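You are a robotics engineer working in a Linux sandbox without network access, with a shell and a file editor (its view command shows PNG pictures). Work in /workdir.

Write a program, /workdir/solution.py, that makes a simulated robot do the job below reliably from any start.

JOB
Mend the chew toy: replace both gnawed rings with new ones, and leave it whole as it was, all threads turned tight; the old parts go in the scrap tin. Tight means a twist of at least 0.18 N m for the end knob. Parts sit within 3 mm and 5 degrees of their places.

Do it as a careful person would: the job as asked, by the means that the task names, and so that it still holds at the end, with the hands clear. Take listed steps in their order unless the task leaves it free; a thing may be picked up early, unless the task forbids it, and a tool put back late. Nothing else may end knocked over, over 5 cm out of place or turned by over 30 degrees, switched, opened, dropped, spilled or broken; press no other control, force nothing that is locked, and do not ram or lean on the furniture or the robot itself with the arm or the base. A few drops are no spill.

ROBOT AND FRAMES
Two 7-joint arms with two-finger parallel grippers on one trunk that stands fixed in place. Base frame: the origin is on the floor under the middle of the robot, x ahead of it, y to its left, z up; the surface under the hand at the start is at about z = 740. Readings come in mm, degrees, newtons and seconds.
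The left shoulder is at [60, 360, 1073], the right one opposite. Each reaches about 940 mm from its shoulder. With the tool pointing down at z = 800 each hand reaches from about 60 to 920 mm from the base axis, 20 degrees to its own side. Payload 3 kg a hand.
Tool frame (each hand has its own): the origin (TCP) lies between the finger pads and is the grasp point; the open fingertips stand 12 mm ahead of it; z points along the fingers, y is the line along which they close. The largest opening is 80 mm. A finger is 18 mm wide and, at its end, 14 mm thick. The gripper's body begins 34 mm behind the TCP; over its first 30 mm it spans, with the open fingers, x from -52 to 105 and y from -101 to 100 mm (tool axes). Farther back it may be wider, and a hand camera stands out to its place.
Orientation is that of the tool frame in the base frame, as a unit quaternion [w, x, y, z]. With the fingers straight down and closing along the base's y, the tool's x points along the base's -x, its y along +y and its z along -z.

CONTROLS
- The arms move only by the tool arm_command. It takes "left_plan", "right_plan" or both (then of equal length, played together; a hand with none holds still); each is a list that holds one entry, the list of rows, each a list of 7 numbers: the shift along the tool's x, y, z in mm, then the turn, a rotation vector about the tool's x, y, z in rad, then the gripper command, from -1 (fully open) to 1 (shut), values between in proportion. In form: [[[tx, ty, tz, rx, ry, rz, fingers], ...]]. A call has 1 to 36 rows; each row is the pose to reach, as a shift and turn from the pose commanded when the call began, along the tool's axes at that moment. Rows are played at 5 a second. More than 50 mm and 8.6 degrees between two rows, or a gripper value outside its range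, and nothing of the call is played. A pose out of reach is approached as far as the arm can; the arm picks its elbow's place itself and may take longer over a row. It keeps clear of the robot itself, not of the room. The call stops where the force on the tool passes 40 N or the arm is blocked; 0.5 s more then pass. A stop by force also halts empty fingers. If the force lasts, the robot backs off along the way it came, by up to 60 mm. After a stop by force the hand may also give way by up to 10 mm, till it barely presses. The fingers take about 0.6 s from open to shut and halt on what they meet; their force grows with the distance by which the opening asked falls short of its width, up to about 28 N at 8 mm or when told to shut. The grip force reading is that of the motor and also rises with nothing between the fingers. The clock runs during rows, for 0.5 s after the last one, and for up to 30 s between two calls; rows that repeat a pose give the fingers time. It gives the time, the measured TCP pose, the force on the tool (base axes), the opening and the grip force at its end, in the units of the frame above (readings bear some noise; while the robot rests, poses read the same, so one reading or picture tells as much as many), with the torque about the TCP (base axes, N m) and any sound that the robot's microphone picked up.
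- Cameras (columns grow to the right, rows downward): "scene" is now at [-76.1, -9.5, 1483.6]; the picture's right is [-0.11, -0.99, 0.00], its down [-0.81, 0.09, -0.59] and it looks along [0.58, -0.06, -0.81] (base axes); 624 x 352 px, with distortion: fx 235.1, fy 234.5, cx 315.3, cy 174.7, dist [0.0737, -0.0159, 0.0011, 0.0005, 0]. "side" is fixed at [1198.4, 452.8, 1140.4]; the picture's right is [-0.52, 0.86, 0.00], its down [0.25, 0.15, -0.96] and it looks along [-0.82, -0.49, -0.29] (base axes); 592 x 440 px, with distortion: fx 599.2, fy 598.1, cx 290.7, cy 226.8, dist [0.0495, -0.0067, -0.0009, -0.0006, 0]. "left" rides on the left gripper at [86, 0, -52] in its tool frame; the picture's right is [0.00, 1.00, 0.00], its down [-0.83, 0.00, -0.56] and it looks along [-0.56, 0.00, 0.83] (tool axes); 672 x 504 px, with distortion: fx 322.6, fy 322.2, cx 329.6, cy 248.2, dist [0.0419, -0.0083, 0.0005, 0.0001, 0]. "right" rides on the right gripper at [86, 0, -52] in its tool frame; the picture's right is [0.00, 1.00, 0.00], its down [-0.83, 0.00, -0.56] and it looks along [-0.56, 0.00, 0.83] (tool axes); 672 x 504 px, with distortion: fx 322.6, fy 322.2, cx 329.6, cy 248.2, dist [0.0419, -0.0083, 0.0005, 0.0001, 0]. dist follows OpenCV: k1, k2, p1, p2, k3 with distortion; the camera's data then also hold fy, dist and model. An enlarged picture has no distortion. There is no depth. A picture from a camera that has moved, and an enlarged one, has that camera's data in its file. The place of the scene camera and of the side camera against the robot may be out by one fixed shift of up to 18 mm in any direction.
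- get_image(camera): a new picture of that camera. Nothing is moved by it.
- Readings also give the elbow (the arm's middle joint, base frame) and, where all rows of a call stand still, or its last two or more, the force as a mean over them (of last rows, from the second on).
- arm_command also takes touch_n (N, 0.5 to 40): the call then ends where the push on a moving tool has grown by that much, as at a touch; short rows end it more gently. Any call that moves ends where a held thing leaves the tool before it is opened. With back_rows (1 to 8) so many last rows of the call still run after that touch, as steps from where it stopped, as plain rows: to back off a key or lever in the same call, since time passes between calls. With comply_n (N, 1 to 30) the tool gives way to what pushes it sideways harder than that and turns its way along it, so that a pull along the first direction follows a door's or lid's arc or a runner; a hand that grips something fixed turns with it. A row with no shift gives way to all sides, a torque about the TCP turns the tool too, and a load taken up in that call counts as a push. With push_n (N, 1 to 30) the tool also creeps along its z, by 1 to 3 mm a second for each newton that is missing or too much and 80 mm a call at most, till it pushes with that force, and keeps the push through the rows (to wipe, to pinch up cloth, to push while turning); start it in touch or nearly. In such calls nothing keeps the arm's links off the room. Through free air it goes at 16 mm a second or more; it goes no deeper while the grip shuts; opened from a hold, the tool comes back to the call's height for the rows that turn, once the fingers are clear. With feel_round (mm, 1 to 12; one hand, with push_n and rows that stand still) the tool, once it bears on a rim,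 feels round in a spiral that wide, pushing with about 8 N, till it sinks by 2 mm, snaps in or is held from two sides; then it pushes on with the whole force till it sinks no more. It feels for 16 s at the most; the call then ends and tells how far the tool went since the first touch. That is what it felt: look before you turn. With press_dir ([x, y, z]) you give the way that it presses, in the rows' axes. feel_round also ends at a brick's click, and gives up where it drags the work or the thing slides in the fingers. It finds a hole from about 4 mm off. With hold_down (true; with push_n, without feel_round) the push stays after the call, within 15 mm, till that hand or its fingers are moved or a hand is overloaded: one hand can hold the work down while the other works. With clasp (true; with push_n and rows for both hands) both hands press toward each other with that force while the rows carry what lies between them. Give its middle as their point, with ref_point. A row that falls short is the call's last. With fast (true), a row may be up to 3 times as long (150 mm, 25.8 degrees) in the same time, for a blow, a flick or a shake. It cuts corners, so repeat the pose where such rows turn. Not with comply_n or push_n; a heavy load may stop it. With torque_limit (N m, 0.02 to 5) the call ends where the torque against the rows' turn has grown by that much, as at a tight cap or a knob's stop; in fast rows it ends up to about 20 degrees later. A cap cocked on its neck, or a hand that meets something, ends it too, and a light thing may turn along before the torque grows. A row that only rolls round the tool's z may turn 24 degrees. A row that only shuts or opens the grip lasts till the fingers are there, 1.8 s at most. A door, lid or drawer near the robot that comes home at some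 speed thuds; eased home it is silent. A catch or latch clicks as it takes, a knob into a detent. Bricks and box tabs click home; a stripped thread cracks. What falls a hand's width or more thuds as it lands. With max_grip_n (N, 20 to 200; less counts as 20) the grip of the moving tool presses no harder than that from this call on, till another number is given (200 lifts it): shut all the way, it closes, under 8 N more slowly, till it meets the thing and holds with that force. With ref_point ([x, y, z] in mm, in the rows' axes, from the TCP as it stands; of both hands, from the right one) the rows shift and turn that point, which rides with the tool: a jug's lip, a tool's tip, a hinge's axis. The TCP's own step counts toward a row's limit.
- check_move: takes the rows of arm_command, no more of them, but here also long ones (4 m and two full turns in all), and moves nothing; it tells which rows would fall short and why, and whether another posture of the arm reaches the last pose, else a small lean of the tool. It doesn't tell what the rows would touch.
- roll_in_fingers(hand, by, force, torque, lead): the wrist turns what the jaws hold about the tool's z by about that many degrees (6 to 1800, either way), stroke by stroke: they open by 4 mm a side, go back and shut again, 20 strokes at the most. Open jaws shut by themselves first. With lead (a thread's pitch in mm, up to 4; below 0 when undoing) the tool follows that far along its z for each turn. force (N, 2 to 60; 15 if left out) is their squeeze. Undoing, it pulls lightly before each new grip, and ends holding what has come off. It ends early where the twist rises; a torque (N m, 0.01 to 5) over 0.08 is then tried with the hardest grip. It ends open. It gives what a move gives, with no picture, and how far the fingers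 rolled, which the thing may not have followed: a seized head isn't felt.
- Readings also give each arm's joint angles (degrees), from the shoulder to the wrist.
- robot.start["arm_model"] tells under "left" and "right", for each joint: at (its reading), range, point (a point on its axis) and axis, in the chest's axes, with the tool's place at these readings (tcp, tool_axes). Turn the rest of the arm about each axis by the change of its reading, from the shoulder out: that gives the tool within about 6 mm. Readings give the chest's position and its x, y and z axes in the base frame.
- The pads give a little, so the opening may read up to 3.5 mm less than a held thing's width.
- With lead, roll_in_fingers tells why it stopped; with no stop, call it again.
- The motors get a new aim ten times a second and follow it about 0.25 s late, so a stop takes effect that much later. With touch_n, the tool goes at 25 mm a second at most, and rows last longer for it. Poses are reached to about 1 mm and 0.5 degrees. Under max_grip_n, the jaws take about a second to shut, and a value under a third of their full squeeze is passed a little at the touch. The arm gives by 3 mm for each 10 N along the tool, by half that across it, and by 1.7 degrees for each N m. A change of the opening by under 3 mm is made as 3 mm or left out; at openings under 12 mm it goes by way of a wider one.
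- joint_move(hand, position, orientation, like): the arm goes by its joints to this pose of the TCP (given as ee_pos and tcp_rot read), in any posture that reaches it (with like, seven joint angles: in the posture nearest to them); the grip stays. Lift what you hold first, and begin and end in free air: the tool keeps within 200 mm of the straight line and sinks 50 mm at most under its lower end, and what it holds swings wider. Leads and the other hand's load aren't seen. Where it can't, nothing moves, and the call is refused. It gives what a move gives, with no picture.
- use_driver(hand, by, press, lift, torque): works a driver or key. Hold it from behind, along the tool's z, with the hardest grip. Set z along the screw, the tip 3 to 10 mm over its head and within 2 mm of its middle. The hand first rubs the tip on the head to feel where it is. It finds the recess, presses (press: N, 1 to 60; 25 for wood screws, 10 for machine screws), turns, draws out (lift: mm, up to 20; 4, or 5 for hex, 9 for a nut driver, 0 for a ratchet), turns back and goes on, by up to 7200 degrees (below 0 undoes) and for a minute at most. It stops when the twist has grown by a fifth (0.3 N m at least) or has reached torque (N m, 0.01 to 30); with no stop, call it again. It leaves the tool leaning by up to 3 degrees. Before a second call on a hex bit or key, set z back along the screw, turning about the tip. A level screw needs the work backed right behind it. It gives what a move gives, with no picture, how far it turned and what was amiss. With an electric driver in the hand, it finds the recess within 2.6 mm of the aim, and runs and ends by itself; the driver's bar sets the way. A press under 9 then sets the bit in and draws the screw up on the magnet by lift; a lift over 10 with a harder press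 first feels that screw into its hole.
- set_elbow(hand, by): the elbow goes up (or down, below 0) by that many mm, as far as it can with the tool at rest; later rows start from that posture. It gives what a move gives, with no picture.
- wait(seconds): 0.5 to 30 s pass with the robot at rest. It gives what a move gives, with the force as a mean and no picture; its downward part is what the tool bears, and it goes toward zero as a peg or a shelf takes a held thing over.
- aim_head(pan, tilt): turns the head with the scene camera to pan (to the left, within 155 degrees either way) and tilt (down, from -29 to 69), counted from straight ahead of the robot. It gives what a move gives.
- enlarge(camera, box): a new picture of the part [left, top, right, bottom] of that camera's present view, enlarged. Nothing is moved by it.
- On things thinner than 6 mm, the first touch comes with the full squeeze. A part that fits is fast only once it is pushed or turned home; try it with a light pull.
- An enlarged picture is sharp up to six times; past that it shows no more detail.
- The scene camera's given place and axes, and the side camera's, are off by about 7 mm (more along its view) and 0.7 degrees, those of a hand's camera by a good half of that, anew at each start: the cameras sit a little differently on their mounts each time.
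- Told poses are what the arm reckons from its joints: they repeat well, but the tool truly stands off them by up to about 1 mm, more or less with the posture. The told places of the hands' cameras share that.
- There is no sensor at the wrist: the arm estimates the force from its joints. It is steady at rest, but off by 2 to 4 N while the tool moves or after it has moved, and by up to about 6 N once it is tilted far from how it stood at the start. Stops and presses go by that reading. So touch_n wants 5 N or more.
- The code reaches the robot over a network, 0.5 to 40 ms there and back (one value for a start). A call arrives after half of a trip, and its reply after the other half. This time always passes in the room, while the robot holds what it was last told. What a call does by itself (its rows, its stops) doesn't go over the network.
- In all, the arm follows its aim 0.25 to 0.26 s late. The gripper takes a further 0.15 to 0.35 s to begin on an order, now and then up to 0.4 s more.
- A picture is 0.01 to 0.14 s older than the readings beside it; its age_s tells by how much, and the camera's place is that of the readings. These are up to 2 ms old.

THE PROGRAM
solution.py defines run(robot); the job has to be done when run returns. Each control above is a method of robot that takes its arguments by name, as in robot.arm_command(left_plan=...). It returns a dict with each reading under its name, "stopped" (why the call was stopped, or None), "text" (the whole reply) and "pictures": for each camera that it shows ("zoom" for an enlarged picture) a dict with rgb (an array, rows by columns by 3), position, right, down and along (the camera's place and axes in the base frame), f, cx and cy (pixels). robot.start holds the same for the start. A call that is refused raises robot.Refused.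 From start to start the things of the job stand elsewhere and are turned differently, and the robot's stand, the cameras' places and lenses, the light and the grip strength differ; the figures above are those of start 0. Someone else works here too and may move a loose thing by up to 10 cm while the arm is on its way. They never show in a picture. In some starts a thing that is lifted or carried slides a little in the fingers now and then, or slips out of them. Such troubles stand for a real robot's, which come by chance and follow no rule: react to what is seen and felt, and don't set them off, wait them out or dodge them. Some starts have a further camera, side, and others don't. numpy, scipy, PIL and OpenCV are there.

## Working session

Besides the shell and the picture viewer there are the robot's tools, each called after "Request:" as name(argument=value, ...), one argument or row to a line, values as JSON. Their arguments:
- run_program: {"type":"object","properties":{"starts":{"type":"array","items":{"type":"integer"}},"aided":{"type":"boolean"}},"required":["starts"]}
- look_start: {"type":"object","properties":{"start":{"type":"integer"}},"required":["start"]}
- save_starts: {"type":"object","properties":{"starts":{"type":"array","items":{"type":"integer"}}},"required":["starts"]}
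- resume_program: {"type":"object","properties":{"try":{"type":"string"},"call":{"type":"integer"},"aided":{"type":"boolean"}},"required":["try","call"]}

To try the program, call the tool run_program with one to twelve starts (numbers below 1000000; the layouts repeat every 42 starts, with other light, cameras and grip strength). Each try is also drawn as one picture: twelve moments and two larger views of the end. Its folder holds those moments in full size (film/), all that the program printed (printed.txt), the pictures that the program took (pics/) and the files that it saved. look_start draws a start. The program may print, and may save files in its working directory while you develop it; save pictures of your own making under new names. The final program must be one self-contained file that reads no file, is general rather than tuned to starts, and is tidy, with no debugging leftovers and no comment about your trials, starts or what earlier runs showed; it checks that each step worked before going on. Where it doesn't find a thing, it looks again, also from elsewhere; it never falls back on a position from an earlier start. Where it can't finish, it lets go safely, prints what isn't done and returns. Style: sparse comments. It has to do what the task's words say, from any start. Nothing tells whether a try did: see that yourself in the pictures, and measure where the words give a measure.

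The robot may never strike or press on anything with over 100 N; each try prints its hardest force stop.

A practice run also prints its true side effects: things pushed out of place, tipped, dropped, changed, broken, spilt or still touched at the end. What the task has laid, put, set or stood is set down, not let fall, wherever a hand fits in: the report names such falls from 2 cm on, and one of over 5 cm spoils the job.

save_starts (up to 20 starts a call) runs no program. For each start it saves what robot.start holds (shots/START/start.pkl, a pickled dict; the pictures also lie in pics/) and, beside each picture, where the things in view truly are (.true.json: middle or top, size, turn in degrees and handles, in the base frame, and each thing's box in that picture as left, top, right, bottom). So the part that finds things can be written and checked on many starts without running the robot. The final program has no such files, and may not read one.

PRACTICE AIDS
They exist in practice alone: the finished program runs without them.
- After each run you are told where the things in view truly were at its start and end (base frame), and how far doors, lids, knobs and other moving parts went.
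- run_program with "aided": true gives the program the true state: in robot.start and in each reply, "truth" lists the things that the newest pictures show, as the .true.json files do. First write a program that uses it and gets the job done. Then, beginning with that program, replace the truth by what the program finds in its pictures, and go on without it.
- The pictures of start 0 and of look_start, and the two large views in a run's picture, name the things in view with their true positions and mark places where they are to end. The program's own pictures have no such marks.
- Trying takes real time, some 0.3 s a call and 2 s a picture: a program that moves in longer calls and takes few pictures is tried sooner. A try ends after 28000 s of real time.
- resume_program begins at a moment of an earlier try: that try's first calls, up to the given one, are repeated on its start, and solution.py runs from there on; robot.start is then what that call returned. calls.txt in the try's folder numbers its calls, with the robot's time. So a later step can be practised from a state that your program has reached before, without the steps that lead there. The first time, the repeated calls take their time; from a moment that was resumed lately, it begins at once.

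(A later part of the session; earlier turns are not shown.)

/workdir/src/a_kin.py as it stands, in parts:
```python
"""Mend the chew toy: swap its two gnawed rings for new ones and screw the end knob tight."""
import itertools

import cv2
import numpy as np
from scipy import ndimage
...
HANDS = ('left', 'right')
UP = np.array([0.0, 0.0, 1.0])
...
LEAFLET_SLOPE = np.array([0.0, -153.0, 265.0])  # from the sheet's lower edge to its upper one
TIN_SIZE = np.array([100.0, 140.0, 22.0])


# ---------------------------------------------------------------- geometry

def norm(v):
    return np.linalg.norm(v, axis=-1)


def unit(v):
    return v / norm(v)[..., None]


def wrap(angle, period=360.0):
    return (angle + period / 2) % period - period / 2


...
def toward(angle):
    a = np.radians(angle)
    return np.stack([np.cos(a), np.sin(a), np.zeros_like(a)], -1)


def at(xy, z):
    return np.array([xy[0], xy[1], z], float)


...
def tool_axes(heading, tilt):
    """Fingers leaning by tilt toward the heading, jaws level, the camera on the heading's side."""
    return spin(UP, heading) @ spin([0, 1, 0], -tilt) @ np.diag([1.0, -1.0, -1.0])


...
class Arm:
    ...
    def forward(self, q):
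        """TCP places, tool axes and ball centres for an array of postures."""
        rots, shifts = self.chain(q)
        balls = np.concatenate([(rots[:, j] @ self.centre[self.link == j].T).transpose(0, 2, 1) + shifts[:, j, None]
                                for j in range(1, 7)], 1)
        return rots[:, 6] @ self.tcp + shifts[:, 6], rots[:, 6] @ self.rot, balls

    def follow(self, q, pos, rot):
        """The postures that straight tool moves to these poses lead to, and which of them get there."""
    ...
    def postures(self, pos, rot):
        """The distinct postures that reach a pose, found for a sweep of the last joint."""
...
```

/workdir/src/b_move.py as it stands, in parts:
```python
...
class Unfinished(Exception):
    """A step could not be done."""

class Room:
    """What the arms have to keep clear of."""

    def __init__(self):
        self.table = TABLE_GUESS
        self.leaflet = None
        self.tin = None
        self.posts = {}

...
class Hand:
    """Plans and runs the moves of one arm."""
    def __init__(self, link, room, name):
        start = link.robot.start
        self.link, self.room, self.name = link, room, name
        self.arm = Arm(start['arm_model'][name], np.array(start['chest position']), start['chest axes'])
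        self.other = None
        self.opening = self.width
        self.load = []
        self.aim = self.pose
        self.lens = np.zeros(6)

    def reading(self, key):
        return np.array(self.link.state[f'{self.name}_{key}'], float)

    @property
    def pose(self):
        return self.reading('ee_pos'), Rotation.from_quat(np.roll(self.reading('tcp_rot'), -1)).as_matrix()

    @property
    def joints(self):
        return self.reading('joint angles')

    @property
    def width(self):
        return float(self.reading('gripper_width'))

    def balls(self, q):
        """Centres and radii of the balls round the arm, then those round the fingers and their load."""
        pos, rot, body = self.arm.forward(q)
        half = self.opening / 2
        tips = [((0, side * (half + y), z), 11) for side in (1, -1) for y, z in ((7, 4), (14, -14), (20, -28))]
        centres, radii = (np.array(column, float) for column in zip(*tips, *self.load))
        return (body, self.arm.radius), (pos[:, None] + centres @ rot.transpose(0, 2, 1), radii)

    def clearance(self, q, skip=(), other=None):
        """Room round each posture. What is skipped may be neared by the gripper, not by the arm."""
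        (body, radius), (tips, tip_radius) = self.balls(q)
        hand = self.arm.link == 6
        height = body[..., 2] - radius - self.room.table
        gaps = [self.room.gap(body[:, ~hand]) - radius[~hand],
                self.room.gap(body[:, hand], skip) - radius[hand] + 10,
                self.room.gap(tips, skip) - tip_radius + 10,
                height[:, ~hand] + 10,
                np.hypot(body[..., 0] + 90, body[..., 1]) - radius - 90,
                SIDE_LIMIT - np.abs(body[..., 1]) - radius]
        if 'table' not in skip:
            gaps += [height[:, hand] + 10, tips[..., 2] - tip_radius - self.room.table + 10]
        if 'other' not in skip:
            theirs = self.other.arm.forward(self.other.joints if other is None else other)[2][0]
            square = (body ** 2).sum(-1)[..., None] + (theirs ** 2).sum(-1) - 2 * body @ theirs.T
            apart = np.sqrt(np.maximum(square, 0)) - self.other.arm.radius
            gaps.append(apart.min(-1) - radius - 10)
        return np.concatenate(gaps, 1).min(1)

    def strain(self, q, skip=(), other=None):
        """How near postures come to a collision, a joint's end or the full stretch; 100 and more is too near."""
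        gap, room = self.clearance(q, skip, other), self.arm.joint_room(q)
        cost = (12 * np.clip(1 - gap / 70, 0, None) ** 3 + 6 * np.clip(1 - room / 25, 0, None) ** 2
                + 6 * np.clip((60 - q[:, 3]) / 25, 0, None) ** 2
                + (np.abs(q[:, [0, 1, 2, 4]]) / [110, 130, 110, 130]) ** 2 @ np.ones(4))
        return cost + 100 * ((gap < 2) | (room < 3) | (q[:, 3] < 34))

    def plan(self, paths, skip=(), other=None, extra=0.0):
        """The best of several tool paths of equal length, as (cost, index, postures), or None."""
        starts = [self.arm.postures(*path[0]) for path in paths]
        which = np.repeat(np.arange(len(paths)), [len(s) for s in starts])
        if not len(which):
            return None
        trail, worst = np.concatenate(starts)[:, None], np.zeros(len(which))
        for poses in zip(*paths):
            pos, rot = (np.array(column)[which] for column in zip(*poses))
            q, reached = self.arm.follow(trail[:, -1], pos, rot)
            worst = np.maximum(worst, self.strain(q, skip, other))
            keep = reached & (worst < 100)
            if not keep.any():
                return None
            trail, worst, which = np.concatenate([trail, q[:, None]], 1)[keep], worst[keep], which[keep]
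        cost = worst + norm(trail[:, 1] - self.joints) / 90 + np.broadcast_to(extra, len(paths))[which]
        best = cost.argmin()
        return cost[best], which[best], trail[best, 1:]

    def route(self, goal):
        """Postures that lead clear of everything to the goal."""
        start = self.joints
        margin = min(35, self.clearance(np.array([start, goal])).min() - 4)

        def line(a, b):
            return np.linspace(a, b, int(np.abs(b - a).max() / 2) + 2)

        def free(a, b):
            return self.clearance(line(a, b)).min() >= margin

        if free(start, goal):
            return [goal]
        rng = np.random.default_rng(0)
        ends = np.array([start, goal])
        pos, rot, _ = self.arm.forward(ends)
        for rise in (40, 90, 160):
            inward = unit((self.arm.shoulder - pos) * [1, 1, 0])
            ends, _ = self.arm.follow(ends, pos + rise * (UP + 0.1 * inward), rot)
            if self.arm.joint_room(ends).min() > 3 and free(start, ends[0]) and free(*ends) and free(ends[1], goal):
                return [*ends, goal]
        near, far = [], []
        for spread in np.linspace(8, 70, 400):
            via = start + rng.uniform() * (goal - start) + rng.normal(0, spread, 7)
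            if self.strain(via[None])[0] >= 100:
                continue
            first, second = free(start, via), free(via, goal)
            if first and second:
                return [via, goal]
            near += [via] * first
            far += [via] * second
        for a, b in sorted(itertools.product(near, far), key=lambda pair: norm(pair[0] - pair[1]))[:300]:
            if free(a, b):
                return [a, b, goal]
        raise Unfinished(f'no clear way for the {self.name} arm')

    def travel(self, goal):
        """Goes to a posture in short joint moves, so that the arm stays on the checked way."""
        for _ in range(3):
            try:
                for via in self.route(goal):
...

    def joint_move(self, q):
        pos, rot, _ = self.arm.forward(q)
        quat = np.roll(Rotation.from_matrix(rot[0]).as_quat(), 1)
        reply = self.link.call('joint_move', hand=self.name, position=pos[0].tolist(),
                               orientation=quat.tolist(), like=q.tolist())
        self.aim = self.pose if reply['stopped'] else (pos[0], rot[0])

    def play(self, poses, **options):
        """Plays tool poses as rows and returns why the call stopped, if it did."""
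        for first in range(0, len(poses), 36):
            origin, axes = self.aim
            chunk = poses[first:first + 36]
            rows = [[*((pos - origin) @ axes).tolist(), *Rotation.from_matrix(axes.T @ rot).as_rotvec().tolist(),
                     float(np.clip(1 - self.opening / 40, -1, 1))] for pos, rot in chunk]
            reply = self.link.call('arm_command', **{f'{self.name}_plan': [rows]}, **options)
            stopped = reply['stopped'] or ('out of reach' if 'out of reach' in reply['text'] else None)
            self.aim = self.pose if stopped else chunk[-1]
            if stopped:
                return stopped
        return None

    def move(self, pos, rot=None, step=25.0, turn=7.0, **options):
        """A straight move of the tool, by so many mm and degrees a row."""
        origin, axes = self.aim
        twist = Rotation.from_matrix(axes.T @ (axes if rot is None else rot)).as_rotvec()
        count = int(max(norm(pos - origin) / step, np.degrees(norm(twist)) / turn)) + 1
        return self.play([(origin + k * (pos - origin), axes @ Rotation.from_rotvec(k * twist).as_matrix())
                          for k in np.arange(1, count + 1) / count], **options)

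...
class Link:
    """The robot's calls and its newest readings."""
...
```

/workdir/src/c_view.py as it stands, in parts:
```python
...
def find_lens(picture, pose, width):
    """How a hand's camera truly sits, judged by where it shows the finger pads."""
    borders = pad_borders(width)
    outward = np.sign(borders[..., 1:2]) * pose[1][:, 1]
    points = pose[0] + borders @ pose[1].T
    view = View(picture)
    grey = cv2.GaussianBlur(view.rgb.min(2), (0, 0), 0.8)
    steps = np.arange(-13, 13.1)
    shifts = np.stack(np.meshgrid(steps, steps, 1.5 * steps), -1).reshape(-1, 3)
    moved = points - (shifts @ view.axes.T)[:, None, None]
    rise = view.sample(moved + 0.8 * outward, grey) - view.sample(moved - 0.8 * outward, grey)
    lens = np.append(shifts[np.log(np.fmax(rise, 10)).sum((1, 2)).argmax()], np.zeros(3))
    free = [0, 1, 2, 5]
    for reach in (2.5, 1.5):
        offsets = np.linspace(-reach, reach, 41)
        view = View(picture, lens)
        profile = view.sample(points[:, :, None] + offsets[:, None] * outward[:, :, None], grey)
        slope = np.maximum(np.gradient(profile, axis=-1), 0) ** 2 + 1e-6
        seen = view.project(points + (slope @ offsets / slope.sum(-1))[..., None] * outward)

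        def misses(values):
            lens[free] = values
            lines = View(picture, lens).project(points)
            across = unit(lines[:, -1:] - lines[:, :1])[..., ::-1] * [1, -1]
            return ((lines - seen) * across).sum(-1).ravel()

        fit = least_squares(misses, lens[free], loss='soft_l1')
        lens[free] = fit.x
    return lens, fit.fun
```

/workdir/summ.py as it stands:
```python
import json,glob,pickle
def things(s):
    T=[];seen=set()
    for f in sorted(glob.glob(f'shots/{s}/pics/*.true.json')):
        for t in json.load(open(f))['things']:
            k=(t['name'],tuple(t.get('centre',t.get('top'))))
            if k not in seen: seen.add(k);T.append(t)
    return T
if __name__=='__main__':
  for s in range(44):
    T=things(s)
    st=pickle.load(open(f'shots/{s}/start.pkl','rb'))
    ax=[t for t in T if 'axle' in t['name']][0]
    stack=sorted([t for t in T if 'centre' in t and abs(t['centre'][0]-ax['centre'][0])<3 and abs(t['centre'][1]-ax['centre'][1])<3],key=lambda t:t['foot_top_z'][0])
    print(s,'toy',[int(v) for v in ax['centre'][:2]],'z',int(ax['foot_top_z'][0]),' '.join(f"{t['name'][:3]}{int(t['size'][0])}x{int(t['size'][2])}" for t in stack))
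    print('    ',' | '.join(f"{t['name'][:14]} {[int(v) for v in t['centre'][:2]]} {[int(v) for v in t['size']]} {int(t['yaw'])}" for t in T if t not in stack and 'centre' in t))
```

```bash
cd /workdir && cat > t2.py <<'E'
import pickle
for s in range(4):
    st=pickle.load(open(f'shots/{s}/start.pkl','rb'))
    print({k:v for k,v in st.items() if 'rot' in k or 'ee_pos' in k})
print(st.keys())
E
python3 t2.py; grep -h -m3 "tcp_rot" runs/0{04,05,06,08,14}*/printed.txt | head; head -c 1500 runs/014*/calls.txt; cat runs/014*/pics/141_left.json; cat ex/e9.py ex/lib.py
```

```text
{'left_ee_pos': [507.7, 309.1, 1079.7], 'left_tcp_rot': [0.0, 0.0, 1.0, 0.0], 'right_ee_pos': [656.3, -234.8, 1077.1], 'right_tcp_rot': [0.0, 0.0, 1.0, 0.0]}
{'left_ee_pos': [641.3, 175.0, 1117.6], 'left_tcp_rot': [0.0, 0.0, 1.0, 0.0], 'right_ee_pos': [483.9, -254.5, 1019.4], 'right_tcp_rot': [0.0, 0.0, 1.0, 0.0]}
{'left_ee_pos': [591.1, 193.0, 1030.6], 'left_tcp_rot': [-0.001, 0.0, 1.0, 0.0], 'right_ee_pos': [615.3, -221.2, 1104.5], 'right_tcp_rot': [0.0, 0.0, 1.0, 0.0]}
{'left_ee_pos': [585.2, 291.8, 1040.6], 'left_tcp_rot': [0.0, 0.0, 1.0, 0.0], 'right_ee_pos': [552.1, -200.9, 1016.7], 'right_tcp_rot': [0.0, 0.001, 1.0, -0.001]}
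dict_keys(['stopped', 'text', 'clock', 'left_ee_pos', 'left_tcp_rot', 'left_contact_force', 'left_ft_torque', 'left_gripper_width', 'left_gripper_force', 'left_joint angles', 'left_elbow', 'right_ee_pos', 'right_tcp_rot', 'right_contact_force', 'right_ft_torque', 'right_gripper_width', 'right_gripper_force', 'right_joint angles', 'right_elbow', 'chest position', 'chest axes', 'head pan, tilt', 'pictures', 'arm_model'])
left_tcp_rot: [0.0, 0.0, 1.0, 0.0]
right_tcp_rot: [0.0, 0.0, 1.0, 0.0]
head pan, tilt: [-6.2, 54.1] dict_keys(['stopped', 'text', 'clock', 'left_ee_pos', 'left_tcp_rot', 'left_contact_force', 'left_ft_torque', 'left_gripper_width', 'left_gripper_force', 'left_joint angles', 'left_elbow', 'right_ee_pos', 'right_tcp_rot', 'right_contact_force', 'right_ft_torque', 'right_gripper_width', 'right_gripper_force', 'right_joint angles', 'right_elbow', "left joints allow a turn about the tool's z of", 'chest position', 'chest axes', 'head pan, tilt', 'truth', 'pictures']) dict_keys([])
left_tcp_rot: [0.005, -0.292, 0.956, 0.0]
right_tcp_rot: [0.001, 0.0, 1.0, 0.0]
1 4.8 s arm_command
2 4.8 s get_image
3 6.2 s arm_command
4 7.8 s arm_command
5 7.8 s get_image
6 8.8 s arm_command
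7 11.5 s arm_command
8 13.0 s arm_command
9 15.3 s arm_command
10 15.3 s get_image
11 16.1 s arm_command
12 17.8 s arm_command
13 18.7 s arm_command
14 21.4 s arm_command
15 22.9 s arm_command
16 25.1 s arm_command
17 25.1 s get_image
18 25.9 s arm_command
19 27.7 s arm_command
20 28.6 s arm_command
21 31.3 s arm_command
22 32.9 s arm_command
23 35.0 s arm_command
24 35.0 s get_image
25 35.8 s arm_command
26 37.2 s arm_command
27 38.2 s arm_command
28 40.9 s arm_command
29 42.4 s arm_command
30 44.7 s arm_command
31 44.7 s get_image
32 45.5 s arm_command
33 47.1 s arm_command
34 48.1 s arm_command
35 50.8 s arm_command
36 52.3 s arm_command
37 54.5 s arm_command
38 54.5 s get_image
39 55.2 s arm_command
40 56.9 s arm_command
41 57.8 s arm_command
42 60.5 s arm_command
43 61.9 s arm_command
44 64.0 s arm_command
45 64.1 s get_image
46 64.8 s arm_command
47 66.7 s arm_command
48 67.6 s arm_command
49 70.3 s arm_command
50 71.9 s arm_command
51 74.2 s arm_command
52 74.2 s get_image
53 74.9 s arm_command
54 76.6 s arm_command
55 77.6 s arm_command
56 80.4 s arm_command
57 81.9 s arm_command
58 84.1 s arm_command
59 84.1 s get_image
60 84.8 s arm_command
61 86.5 s arm_command
62 87.5 s arm_command
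63 90.2 s arm_command
64 92.1 s arm_command
65 94.3 s arm_command
66 94.3 s get_image
67 95.0 s arm_command
68 96.8 s arm_command
69 97.7 s arm_command
70 100.5 s arm_comm{"position": [679.9, 99.3, 979.0], "right": [-0.3867, -0.9222, 0.0008], "down": [-0.8951, 0.3752, -0.2407], "along": [0.2217, -0.0938, -0.9706], "f": 322.6, "cx": 329.6, "cy": 248.2, "fy": 322.2, "dist": [0.0419, -0.0083, 0.0005, 0.0001, 0], "model": "radial", "age_s": 0.024}def run(robot):
    b=B(robot); h='left'; b.g[h]=1
    b.tr('knob',cam='side')
    def mv(p,R=None,step=30,**k):
        b.move(h,p,R,step=step,**k)
    R=b.pose(h)[1]
    mv([520,120,900]); mv([520,120,770]); mv([520,120,757],step=4); b.st(h,'knob down'); b.grip(h,72); mv([520,120,900])
    hd=-23; T=48; R=up(hd,T); f=np.array([np.cos(np.radians(hd)),np.sin(np.radians(hd)),0])
    def tcp(xy,z0): return np.array([xy[0],xy[1],z0+16.2])-3*f
    b.jm(h,[520,120,920],R,[20,30,0,110,0,90,-180]); b.st(h)
    spots=[[600,20],[374,20],[660,-60],[374,75]]
    for i,z0 in enumerate([826,812,798,784]):
        c=b.get('axle')['centre']
        mv(tcp(c,865),R); b.call('get_image',camera=h)
        mv(tcp(c,z0),R,step=12); mv(tcp(c,z0),R)
        b.grip(h,0); b.st(h,'grip'); b.tr('axle','nub','gnaw','spacer',cam=h)
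        if i==3: b.zoom('side',tcp(c,z0),160)
        mv(tcp(c,865),R,step=6); b.tr('axle','nub','gnaw','spacer',cam=h)
        z1=740 if i%2==0 else 755
        mv(tcp(spots[i],865),R); mv(tcp(spots[i],z1+10),R); mv(tcp(spots[i],z1),R,step=4); b.st(h,'down'); b.grip(h,68); mv(tcp(spots[i],865),R)
    news=[t['centre'] for t in robot.start['truth'] if 'new' in t['name']]
    for xy,z0 in zip([[761,0],spots[2],[554,-93],spots[0]],[784,798,812,826]):
        mv(tcp(xy,865),R); mv(tcp(xy,770),R); b.call('get_image',camera=h); mv(tcp(xy,740),R,step=8); b.grip(h,0); b.st(h,'grip')
        mv(tcp(xy,865),R); b.tr('axle',cam='side'); c=b.get('axle')['centre']
        mv(tcp(c,862),R); b.tr('axle','nub','new','spacer',cam=h)
        mv(tcp(c,z0),R,step=5); b.st(h,'on'); b.grip(h,68); mv(tcp(c,865),R); b.tr('axle','nub','new','spacer',cam=h)
import numpy as np, cv2, time
from scipy.spatial.transform import Rotation as Rot
np.set_printoptions(precision=2, suppress=True, linewidth=200)
def Rz(d): return Rot.from_euler('z',d,degrees=True).as_matrix()
def Ry(d): return Rot.from_euler('y',d,degrees=True).as_matrix()
DOWN=np.diag([-1.,1,-1])
def ori(head,tilt): return Rz(head)@Ry(-tilt)@DOWN
class B:
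    def __init__(s,robot):
        s.r=robot; s.s=dict(robot.start); s.g={h:(-1 if s.s[h+'_gripper_width']>70 else 1) for h in('left','right')}; s.truth=robot.start.get('truth')
    def call(s,name,**k):
        r=getattr(s.r,name)(**k)
        if 'left_ee_pos' in r: s.s=r
        if r.get('truth'): s.truth=r['truth']
        extra=[l for l in r['text'].split('\n') if not any(l.startswith(p) for p in('clock','left_','right_','chest','head','left joints','right joints','taken'))and 'times; it' not in l]
        if extra or r['stopped']: print('   ',name,'|',r['stopped'],'|',extra)
        return r
    def pose(s,h):
        q=s.s[h+'_tcp_rot']; return np.array(s.s[h+'_ee_pos'],float),Rot.from_quat([*q[1:],q[0]]).as_matrix()
    def rows(s,h,p,R,step=40,ang=7):
        p0,R0=s.pose(h)
        if R is None: R=R0
        d=R0.T@(np.array(p,float)-p0); w=Rot.from_matrix(R0.T@R).as_rotvec()
        n=max(1,int(np.ceil(max(np.linalg.norm(d)/step,np.degrees(np.linalg.norm(w))/ang))))
        return [[*(d*k/n),*(w*k/n),s.g[h]] for k in range(1,n+1)]
    def move(s,h,p,R=None,step=40,ang=7,**k):
        if R is None: R=s.pose(h)[1]
        while True:
            rows=s.rows(h,p,R,step,ang)
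            r=s.call('arm_command',**{h+'_plan':[[[float(v) for v in x] for x in rows[:36]]]},**k)
            if len(rows)<=36 or r['stopped']: return r
    def grip(s,h,w,n=1,**k):
        s.g[h]=float(np.clip(1-w/40,-1,1))
        return s.call('arm_command',**{h+'_plan':[[[0,0,0,0,0,0,s.g[h]]]*n]},**k)
    def jm(s,h,p,R,like=None):
        q=Rot.from_matrix(R).as_quat()
        k={} if like is None else dict(like=[float(v) for v in like])
        return s.call('joint_move',hand=h,position=[float(v) for v in p],orientation=[float(q[3]),*map(float,q[:3])],**k)
    def st(s,h,tag=''):
        r=s.s; print(tag,'t',r['clock'],'p',r[h+'_ee_pos'],'q',r[h+'_tcp_rot'],'F',r[h+'_contact_force'],'T',r[h+'_ft_torque'],'w',r[h+'_gripper_width'],'gf',r[h+'_gripper_force'],'j',r[h+'_joint angles'])
    def tr(s,*names,cam='scene'):
        s.call('get_image',camera=cam)
        print('      ',' | '.join(f"{t['name'][:6]} {t['centre']} y{t['yaw']} t{t['tilt']}" for t in s.truth if 'centre' in t and any(n in t['name'] for n in names)))
    def get(s,name,i=0): return [t for t in s.truth if name in t['name']][i]
    def zoom(s,cam,P,mm):
        pic=s.r.start['pictures'].get(cam) if cam in('side','scene') else None
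        if pic is None: pic=s.call('get_image',camera=cam)['pictures'][cam]
        d=np.array(P,float)-pic['position']; z=d@pic['along']; u=pic['cx']+pic['f']*(d@pic['right'])/z; v=pic['cy']+pic['f']*(d@pic['down'])/z
        k=pic['f']*mm/z/2; H,W=pic['rgb'].shape[:2]
        return s.call('enlarge',camera=cam,box=[int(max(0,u-k)),int(max(0,v-k)),int(min(W,u+k)),int(min(H,v+k))])['pictures']['zoom']
def up(head,tilt): return ori(head+180,-tilt)
def roll(b,h,d,**k):
    n=int(np.ceil(abs(d)/22.5))
    return b.call('arm_command',**{h+'_plan':[[[0,0,0,0,0,np.radians(d*i/n),b.g[h]] for i in range(1,n+1)]]},**k)
```

```bash
cd /workdir
python3 - <<'E'
s=open('src/a_kin.py').read()
s=s.replace("""import itertools

""","""import itertools
from collections import namedtuple

""")
s=s.replace("""TIN_SIZE = np.array([100.0, 140.0, 22.0])
""","""TIN_SIZE = np.array([100.0, 140.0, 22.0])
TIN_FLOOR = 4.0

Kind = namedtuple('Kind', 'radius height squeeze')  # squeeze: the opening asked for to hold it
KINDS = {'knob': Kind(28.5, 30.0, 0.0), 'nub': Kind(27.0, 14.0, 0.0), 'spacer': Kind(27.0, 14.0, 0.0),
         'gnawed': Kind(23.0, 14.0, 42.0), 'treat': Kind(23.0, 14.0, 43.0)}
BASE_HEIGHT, RING_HEIGHT, AXLE_HEIGHT, TOY_HEIGHT = 30.0, 14.0, 114.0, 130.0
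PITCH, THREAD_LENGTH = 1.5, 10.0

RING_TILT = 48.0  # lets the gripper's body pass beside the axle
RING_IN_HAND = np.array([3.0, 0.0, -16.2])  # from the TCP to the ring's underside: ahead, aside, up
KNOB_GRIP = 17.0  # the TCP's height over the knob's underside
STROKE = 270.0
PAD_FACE, PAD_HEEL = (8.8, 10.2), (9.2, -6.8)
""")
open('src/a_kin.py','w').write(s)

s=open('src/c_view.py').read()
s=s.replace("1.5 * steps","1.8 * steps")
open('src/c_view.py','w').write(s)

s=open('src/b_move.py').read()
a=s.index("    def route(self, goal):"); b=s.index("    def joint_move(self, q):")
s=s[:a]+'''    def route(self, goal):
        """Postures that lead clear of everything to the goal."""
        start = self.joints
        ends = np.array([start, goal])
        given = self.clearance(ends) - 3

        def free(a, b, margin):
            q = np.linspace(a, b, int(np.abs(b - a).max() / 2) + 2)
            wanted = np.minimum(margin, (given + 0.3 * np.abs(q[:, None] - ends).max(-1)).min(1))
            return bool((self.clearance(q) >= wanted).all())

        pos, rot, _ = self.arm.forward(ends)
        inward = unit((self.arm.shoulder - pos) * [1, 1, 0])
        raised, vias = ends, []
        for rise in (30, 60, 100, 150, 220):
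            raised, _ = self.arm.follow(raised, pos + rise * (UP + 0.15 * inward), rot)
            vias += list(np.clip([*raised, raised.mean(0)], self.arm.low + 5, self.arm.high - 5))
        rng = np.random.default_rng(0)
        spread = np.linspace(8, 60, 300)[:, None]
        strays = start + rng.uniform(size=(300, 1)) * (goal - start) + spread * rng.normal(size=(300, 7))
        strays = list(strays[self.strain(strays) < 100][:60])
        for margin, choice in ((35, vias), (22, vias), (22, vias + strays), (10, vias + strays)):
            if free(start, goal, margin):
                return [goal]
            near = [q for q in choice if free(start, q, margin)]
            far = [q for q in choice if free(q, goal, margin)]
            ways = sorted(itertools.product(near, far), key=lambda w: norm(np.diff([start, *w, goal], axis=0)).sum())
            for a, b in ways[:150]:
                if free(a, b, margin):
                    return [a, goal] if a is b else [a, b, goal]
        raise Unfinished(f'no clear way for the {self.name} arm')

    def travel(self, goal):
        """Goes to a posture in short joint moves, so that the arm stays on the checked way."""
        for _ in range(3):
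            try:
                for via in self.route(goal):
                    steps = int(np.abs(via - self.joints).max() / 50) + 1
                    for q in np.linspace(self.joints, via, steps + 1)[1:]:
                        self.joint_move(q)
                return
            except (self.link.robot.Refused, Blocked):
                self.move(self.pose[0] + 25 * UP)
        raise Unfinished(f'the {self.name} arm could not get through')

'''+s[b:]
s=s.replace('''        self.aim = self.pose if reply['stopped'] else (pos[0], rot[0])
''','''        self.aim = self.pose if reply['stopped'] else (pos[0], rot[0])
        self.check_load()
        if reply['stopped']:
            raise Blocked(reply['stopped'])

    def check_load(self):
        if self.load and not self.holding:
            self.load = []
            raise Lost('it left the fingers')
''')
s=s.replace('''            self.aim = self.pose if stopped else chunk[-1]
''','''            self.aim = self.pose if stopped else chunk[-1]
            self.check_load()
''')
s=s.replace('''    def balls(self, q):''','''    @property
    def holding(self):
        return self.width > 30 and self.reading('gripper_force') > 1.5

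    def balls(self, q):''')
s=s.replace('''class Room:''','''class Lost(Unfinished):
    """A part is not where it was thought to be."""


class Blocked(Unfinished):
    """A move met something."""


Leg = namedtuple('Leg', 'paths skip extra', defaults=((), 0.0))  # tool paths to choose from, and their own costs
Plan = namedtuple('Plan', 'cost index path postures')


class Room:''')
s=s.replace('''    def plan(self, paths, skip=(), other=None, extra=0.0):
        """The best of several tool paths of equal length, as (cost, index, postures), or None."""
''','''    def plan(self, leg, other=None):
        """The easiest of a leg's paths, or None."""
        paths, skip, extra = leg
''')
s=s.replace("return cost[best], which[best], trail[best, 1:]","return Plan(cost[best], which[best], paths[which[best]], trail[best, 1:])")
s=s.replace('''        if 'other' not in skip:
            theirs = self.other.arm.forward(self.other.joints if other is None else other)[2][0]
            square = (body ** 2).sum(-1)[..., None] + (theirs ** 2).sum(-1) - 2 * body @ theirs.T
            apart = np.sqrt(np.maximum(square, 0)) - self.other.arm.radius
            gaps.append(apart.min(-1) - radius - 10)
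        return np.concatenate(gaps, 1).min(1)''','''        theirs = self.other.arm.forward(self.other.joints if other is None else other)[2][0]
        square = (body ** 2).sum(-1)[..., None] + (theirs ** 2).sum(-1) - 2 * body @ theirs.T
        apart = np.sqrt(np.maximum(square, 0)) - self.other.arm.radius
        if 'hands' in skip:
            apart[:, np.outer(hand, hand)] = np.inf
        return np.concatenate(gaps + [apart.min(-1) - radius - 10], 1).min(1)''')
s=s.replace("""        self.lens = np.zeros(6)
""","""        self.rest = self.joints
        self.lens = np.zeros(6)
""")
open('src/b_move.py','w').write(s)
E
cat > off.py <<'E'
"""offline planning harness"""
import pickle,time,glob,types
from summ import things
for f in sorted(glob.glob('src/*.py')): exec(open(f).read())
np.set_printoptions(precision=1, suppress=True, linewidth=220)
def world(s):
    st=pickle.load(open(f'shots/{s}/start.pkl','rb'))
    link=Link(types.SimpleNamespace(start=st)); room=Room(); H=[Hand(link,room,n) for n in HANDS]
    H[0].other,H[1].other=H[1],H[0]
    T=things(s)
    for t in T:
        if t['name']=='leaflet':
            yaw=wrap(t['yaw']+180); room.leaflet=((np.array(t['centre'])+96.5*toward(yaw+90))[:2],yaw)
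        if t['name'] in('scrap','scrap tin'): room.tin=(np.array(t.get('centre',t.get('top'))[:2]),t['yaw'])
        if 'axle' in t['name']: room.posts['toy']=(np.array(t['centre'][:2]),29,130)
    for i,t in enumerate([t for t in T if 'new' in t['name']]): room.posts[f'treat {i+1}']=(np.array(t['centre'][:2]),23,14)
    return link,room,H
def setq(h,q): h.link.state[h.name+'_joint angles']=q
E
cat > t.py <<'E'
exec(open('off.py').read())
for s in range(42):
    link,room,H=world(s); toy=room.posts['toy'][0]
    for h,sg in zip(H,(1,-1)):
        p=h.plan(Leg([[(np.array([330,sg*450,1150.]),tool_axes(180,0))]])); h.rest=p.postures[0]
    for h in H: setq(h,h.rest)
    if s==0: print([h.rest for h in H], H[0].arm.low,H[0].arm.high)
    room.posts={'toy':room.posts['toy']}
    out=[]
    t=time.time()
    for A in H:
        B=A.other
        pa=A.plan(Leg([[(at(toy,900),tool_axes(hd,0))]+[(at(toy,857),tool_axes(hd+a,0)) for a in range(0,271,45)] for hd in range(-180,180,15)],('toy',)))
        if not pa: out.append(f'{A.name} -'); continue
        res=[]
        for lift in (50,80,120):
            q,ok=A.arm.follow(pa.postures[4][None],at(toy,857+lift)[None],pa.path[4][1][None])
            pb=B.plan(Leg([[(at(toy,755+lift)-d*toward(hd),tool_axes(hd,88)) for d in (130,60,3)] for hd in range(-180,180,10)],('toy','hands')),q[0])
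            res.append(f'{pb.cost:.0f}@{pb.index*10-180}' if pb and ok[0] else '-')
        out.append(f'{A.name} {pa.cost:.0f} B:'+' '.join(res))
    print(s,toy,' | '.join(out),round(time.time()-t,1))
E
python3 t.py
```

```text
[array([ -7.8, -52. ,  -7.7, 150.2,  -6.1,  81.6, -11.7]), array([ -5.6, -52.2,  -9.3, 150.1,  -7.4,  81.7, -10.3])] [-164.  -99. -164.    6. -164.  -33. -209.] [164.  99. 164. 174. 164. 179. 119.]
0 [664. 107.] left 2 B:7@-20 3@-20 3@-20 | right 2 B:6@-90 2@-90 2@-90 1.4
1 [657.   1.] left 2 B:7@-30 3@-40 3@-30 | right 2 B:6@-100 3@-100 2@-100 1.4
2 [666. -34.] left 3 B:8@0 3@-50 3@-40 | right 2 B:6@-100 3@-100 2@-100 1.3
3 [580.  87.] left 2 B:7@-30 3@-20 3@-20 | right 2 B:6@-100 2@-100 2@-100 1.6
4 [ 549. -120.] left 3 B:6@-60 3@-50 2@-40 | right 2 B:6@-110 3@-110 2@-110 1.7
5 [544. 116.] left 2 B:7@-30 4@-30 3@-10 | right 2 B:6@-100 2@-100 2@-100 1.7
6 [743.  90.] left 3 B:11@30 4@-10 3@-20 | right - 0.7
7 [775. 242.] left 2 B:- - - | right - 0.7
8 [616. -38.] left 2 B:7@-50 3@-50 2@-40 | right 2 B:6@-100 3@-100 2@-100 1.6
9 [535. -68.] left 2 B:9@-70 4@-70 2@-30 | right 2 B:6@-110 2@-110 2@-110 1.7
10 [630. 126.] left 2 B:7@-20 3@-10 3@-10 | right 2 B:6@-90 2@-90 2@-90 1.6
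11 [ 643. -197.] left - | right 2 B:7@-100 3@-100 3@-100 0.8
12 [687. -88.] left 3 B:7@-40 3@-30 3@-30 | right 2 B:7@-90 3@-90 3@-100 1.5
13 [757.  74.] left 3 B:7@-20 3@-20 3@-20 | right - 0.7
14 [690. -37.] left 3 B:9@-50 4@-50 3@-30 | right 2 B:6@-90 3@-90 2@-90 1.5
15 [500.  91.] left 2 B:7@-30 3@-20 3@-20 | right 2 B:6@-110 2@-110 2@-110 1.7
16 [712. -38.] left 3 B:11@0 5@-50 3@-30 | right 2 B:6@-90 3@-90 2@-90 1.4
17 [712.  35.] left 3 B:7@-20 3@-20 3@-20 | right 2 B:6@-90 3@-90 2@-90 1.5
18 [601.  19.] left 2 B:14@0 5@-20 3@-30 | right 2 B:6@-100 2@-100 2@-100 1.6
19 [769. 138.] left 3 B:- 5@70 3@70 | right - 0.7
20 [ 573. -268.] left - | right 2 B:7@-100 3@-100 3@-110 0.9
21 [665.  51.] left 2 B:9@10 4@-20 3@-20 | right 2 B:6@-90 3@-90 2@-90 1.6
22 [ 624. -136.] left 3 B:8@-70 4@-70 2@-30 | right 2 B:7@-100 3@-100 3@-100 1.6
23 [621.  -2.] left 2 B:9@-50 4@-50 3@-40 | right 2 B:6@-100 2@-100 2@-100 1.6
24 [662.  37.] left 2 B:7@-30 3@-30 3@-30 | right 2 B:6@-90 3@-90 2@-100 1.5
25 [700.  35.] left 2 B:7@-20 3@-20 3@-30 | right 2 B:6@-90 3@-90 2@-90 1.4
26 [592. 104.] left 2 B:7@-30 3@-20 3@-20 | right 2 B:6@-100 2@-100 2@-100 1.6
27 [536.  -7.] left 2 B:14@10 5@-30 3@-40 | right 2 B:6@-110 2@-110 2@-110 1.6
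28 [522.  -7.] left 2 B:7@-50 3@-50 3@-20 | right 2 B:6@-110 2@-110 2@-110 1.6
29 [528. 209.] left 2 B:10@-20 5@-20 3@0 | right 2 B:6@-100 2@-100 2@-100 1.7
30 [504. -67.] left 2 B:8@-70 4@-70 2@-30 | right 2 B:6@-110 2@-120 2@-120 1.6
31 [693.  91.] left 2 B:7@-20 3@-20 3@-20 | right 2 B:6@-90 3@-90 2@-90 1.5
32 [597. 108.] left 2 B:7@-20 3@-20 3@-20 | right 2 B:6@-100 2@-100 2@-100 1.7
33 [563. -81.] left 3 B:6@-40 3@-40 2@-40 | right 2 B:6@-110 3@-110 2@-110 1.7
34 [582. -77.] left 2 B:7@-60 3@-60 2@-40 | right 2 B:6@-110 3@-110 2@-110 1.7
35 [ 553. -175.] left 3 B:7@-60 3@-80 2@-40 | right 2 B:6@-110 3@-110 2@-110 1.7
36 [637. 145.] left 2 B:9@-20 4@-20 3@-10 | right 2 B:6@-90 2@-90 2@-90 1.5
37 [554.  20.] left 2 B:12@-50 5@-50 3@-30 | right 2 B:6@-110 2@-110 2@-110 1.7
38 [601. -37.] left 2 B:8@-60 3@-50 2@-40 | right 2 B:6@-100 3@-100 2@-100 1.6
39 [574. 150.] left 2 B:11@-30 4@-30 3@-10 | right 2 B:6@-100 2@-100 2@-100 1.6
40 [ 674. -137.] left 4 B:10@-10 5@-70 3@-30 | right 2 B:7@-90 3@-90 3@-100 1.4
41 [ 808. -137.] left - | right 2 B:11@-50 5@-50 4@-60 0.6
```

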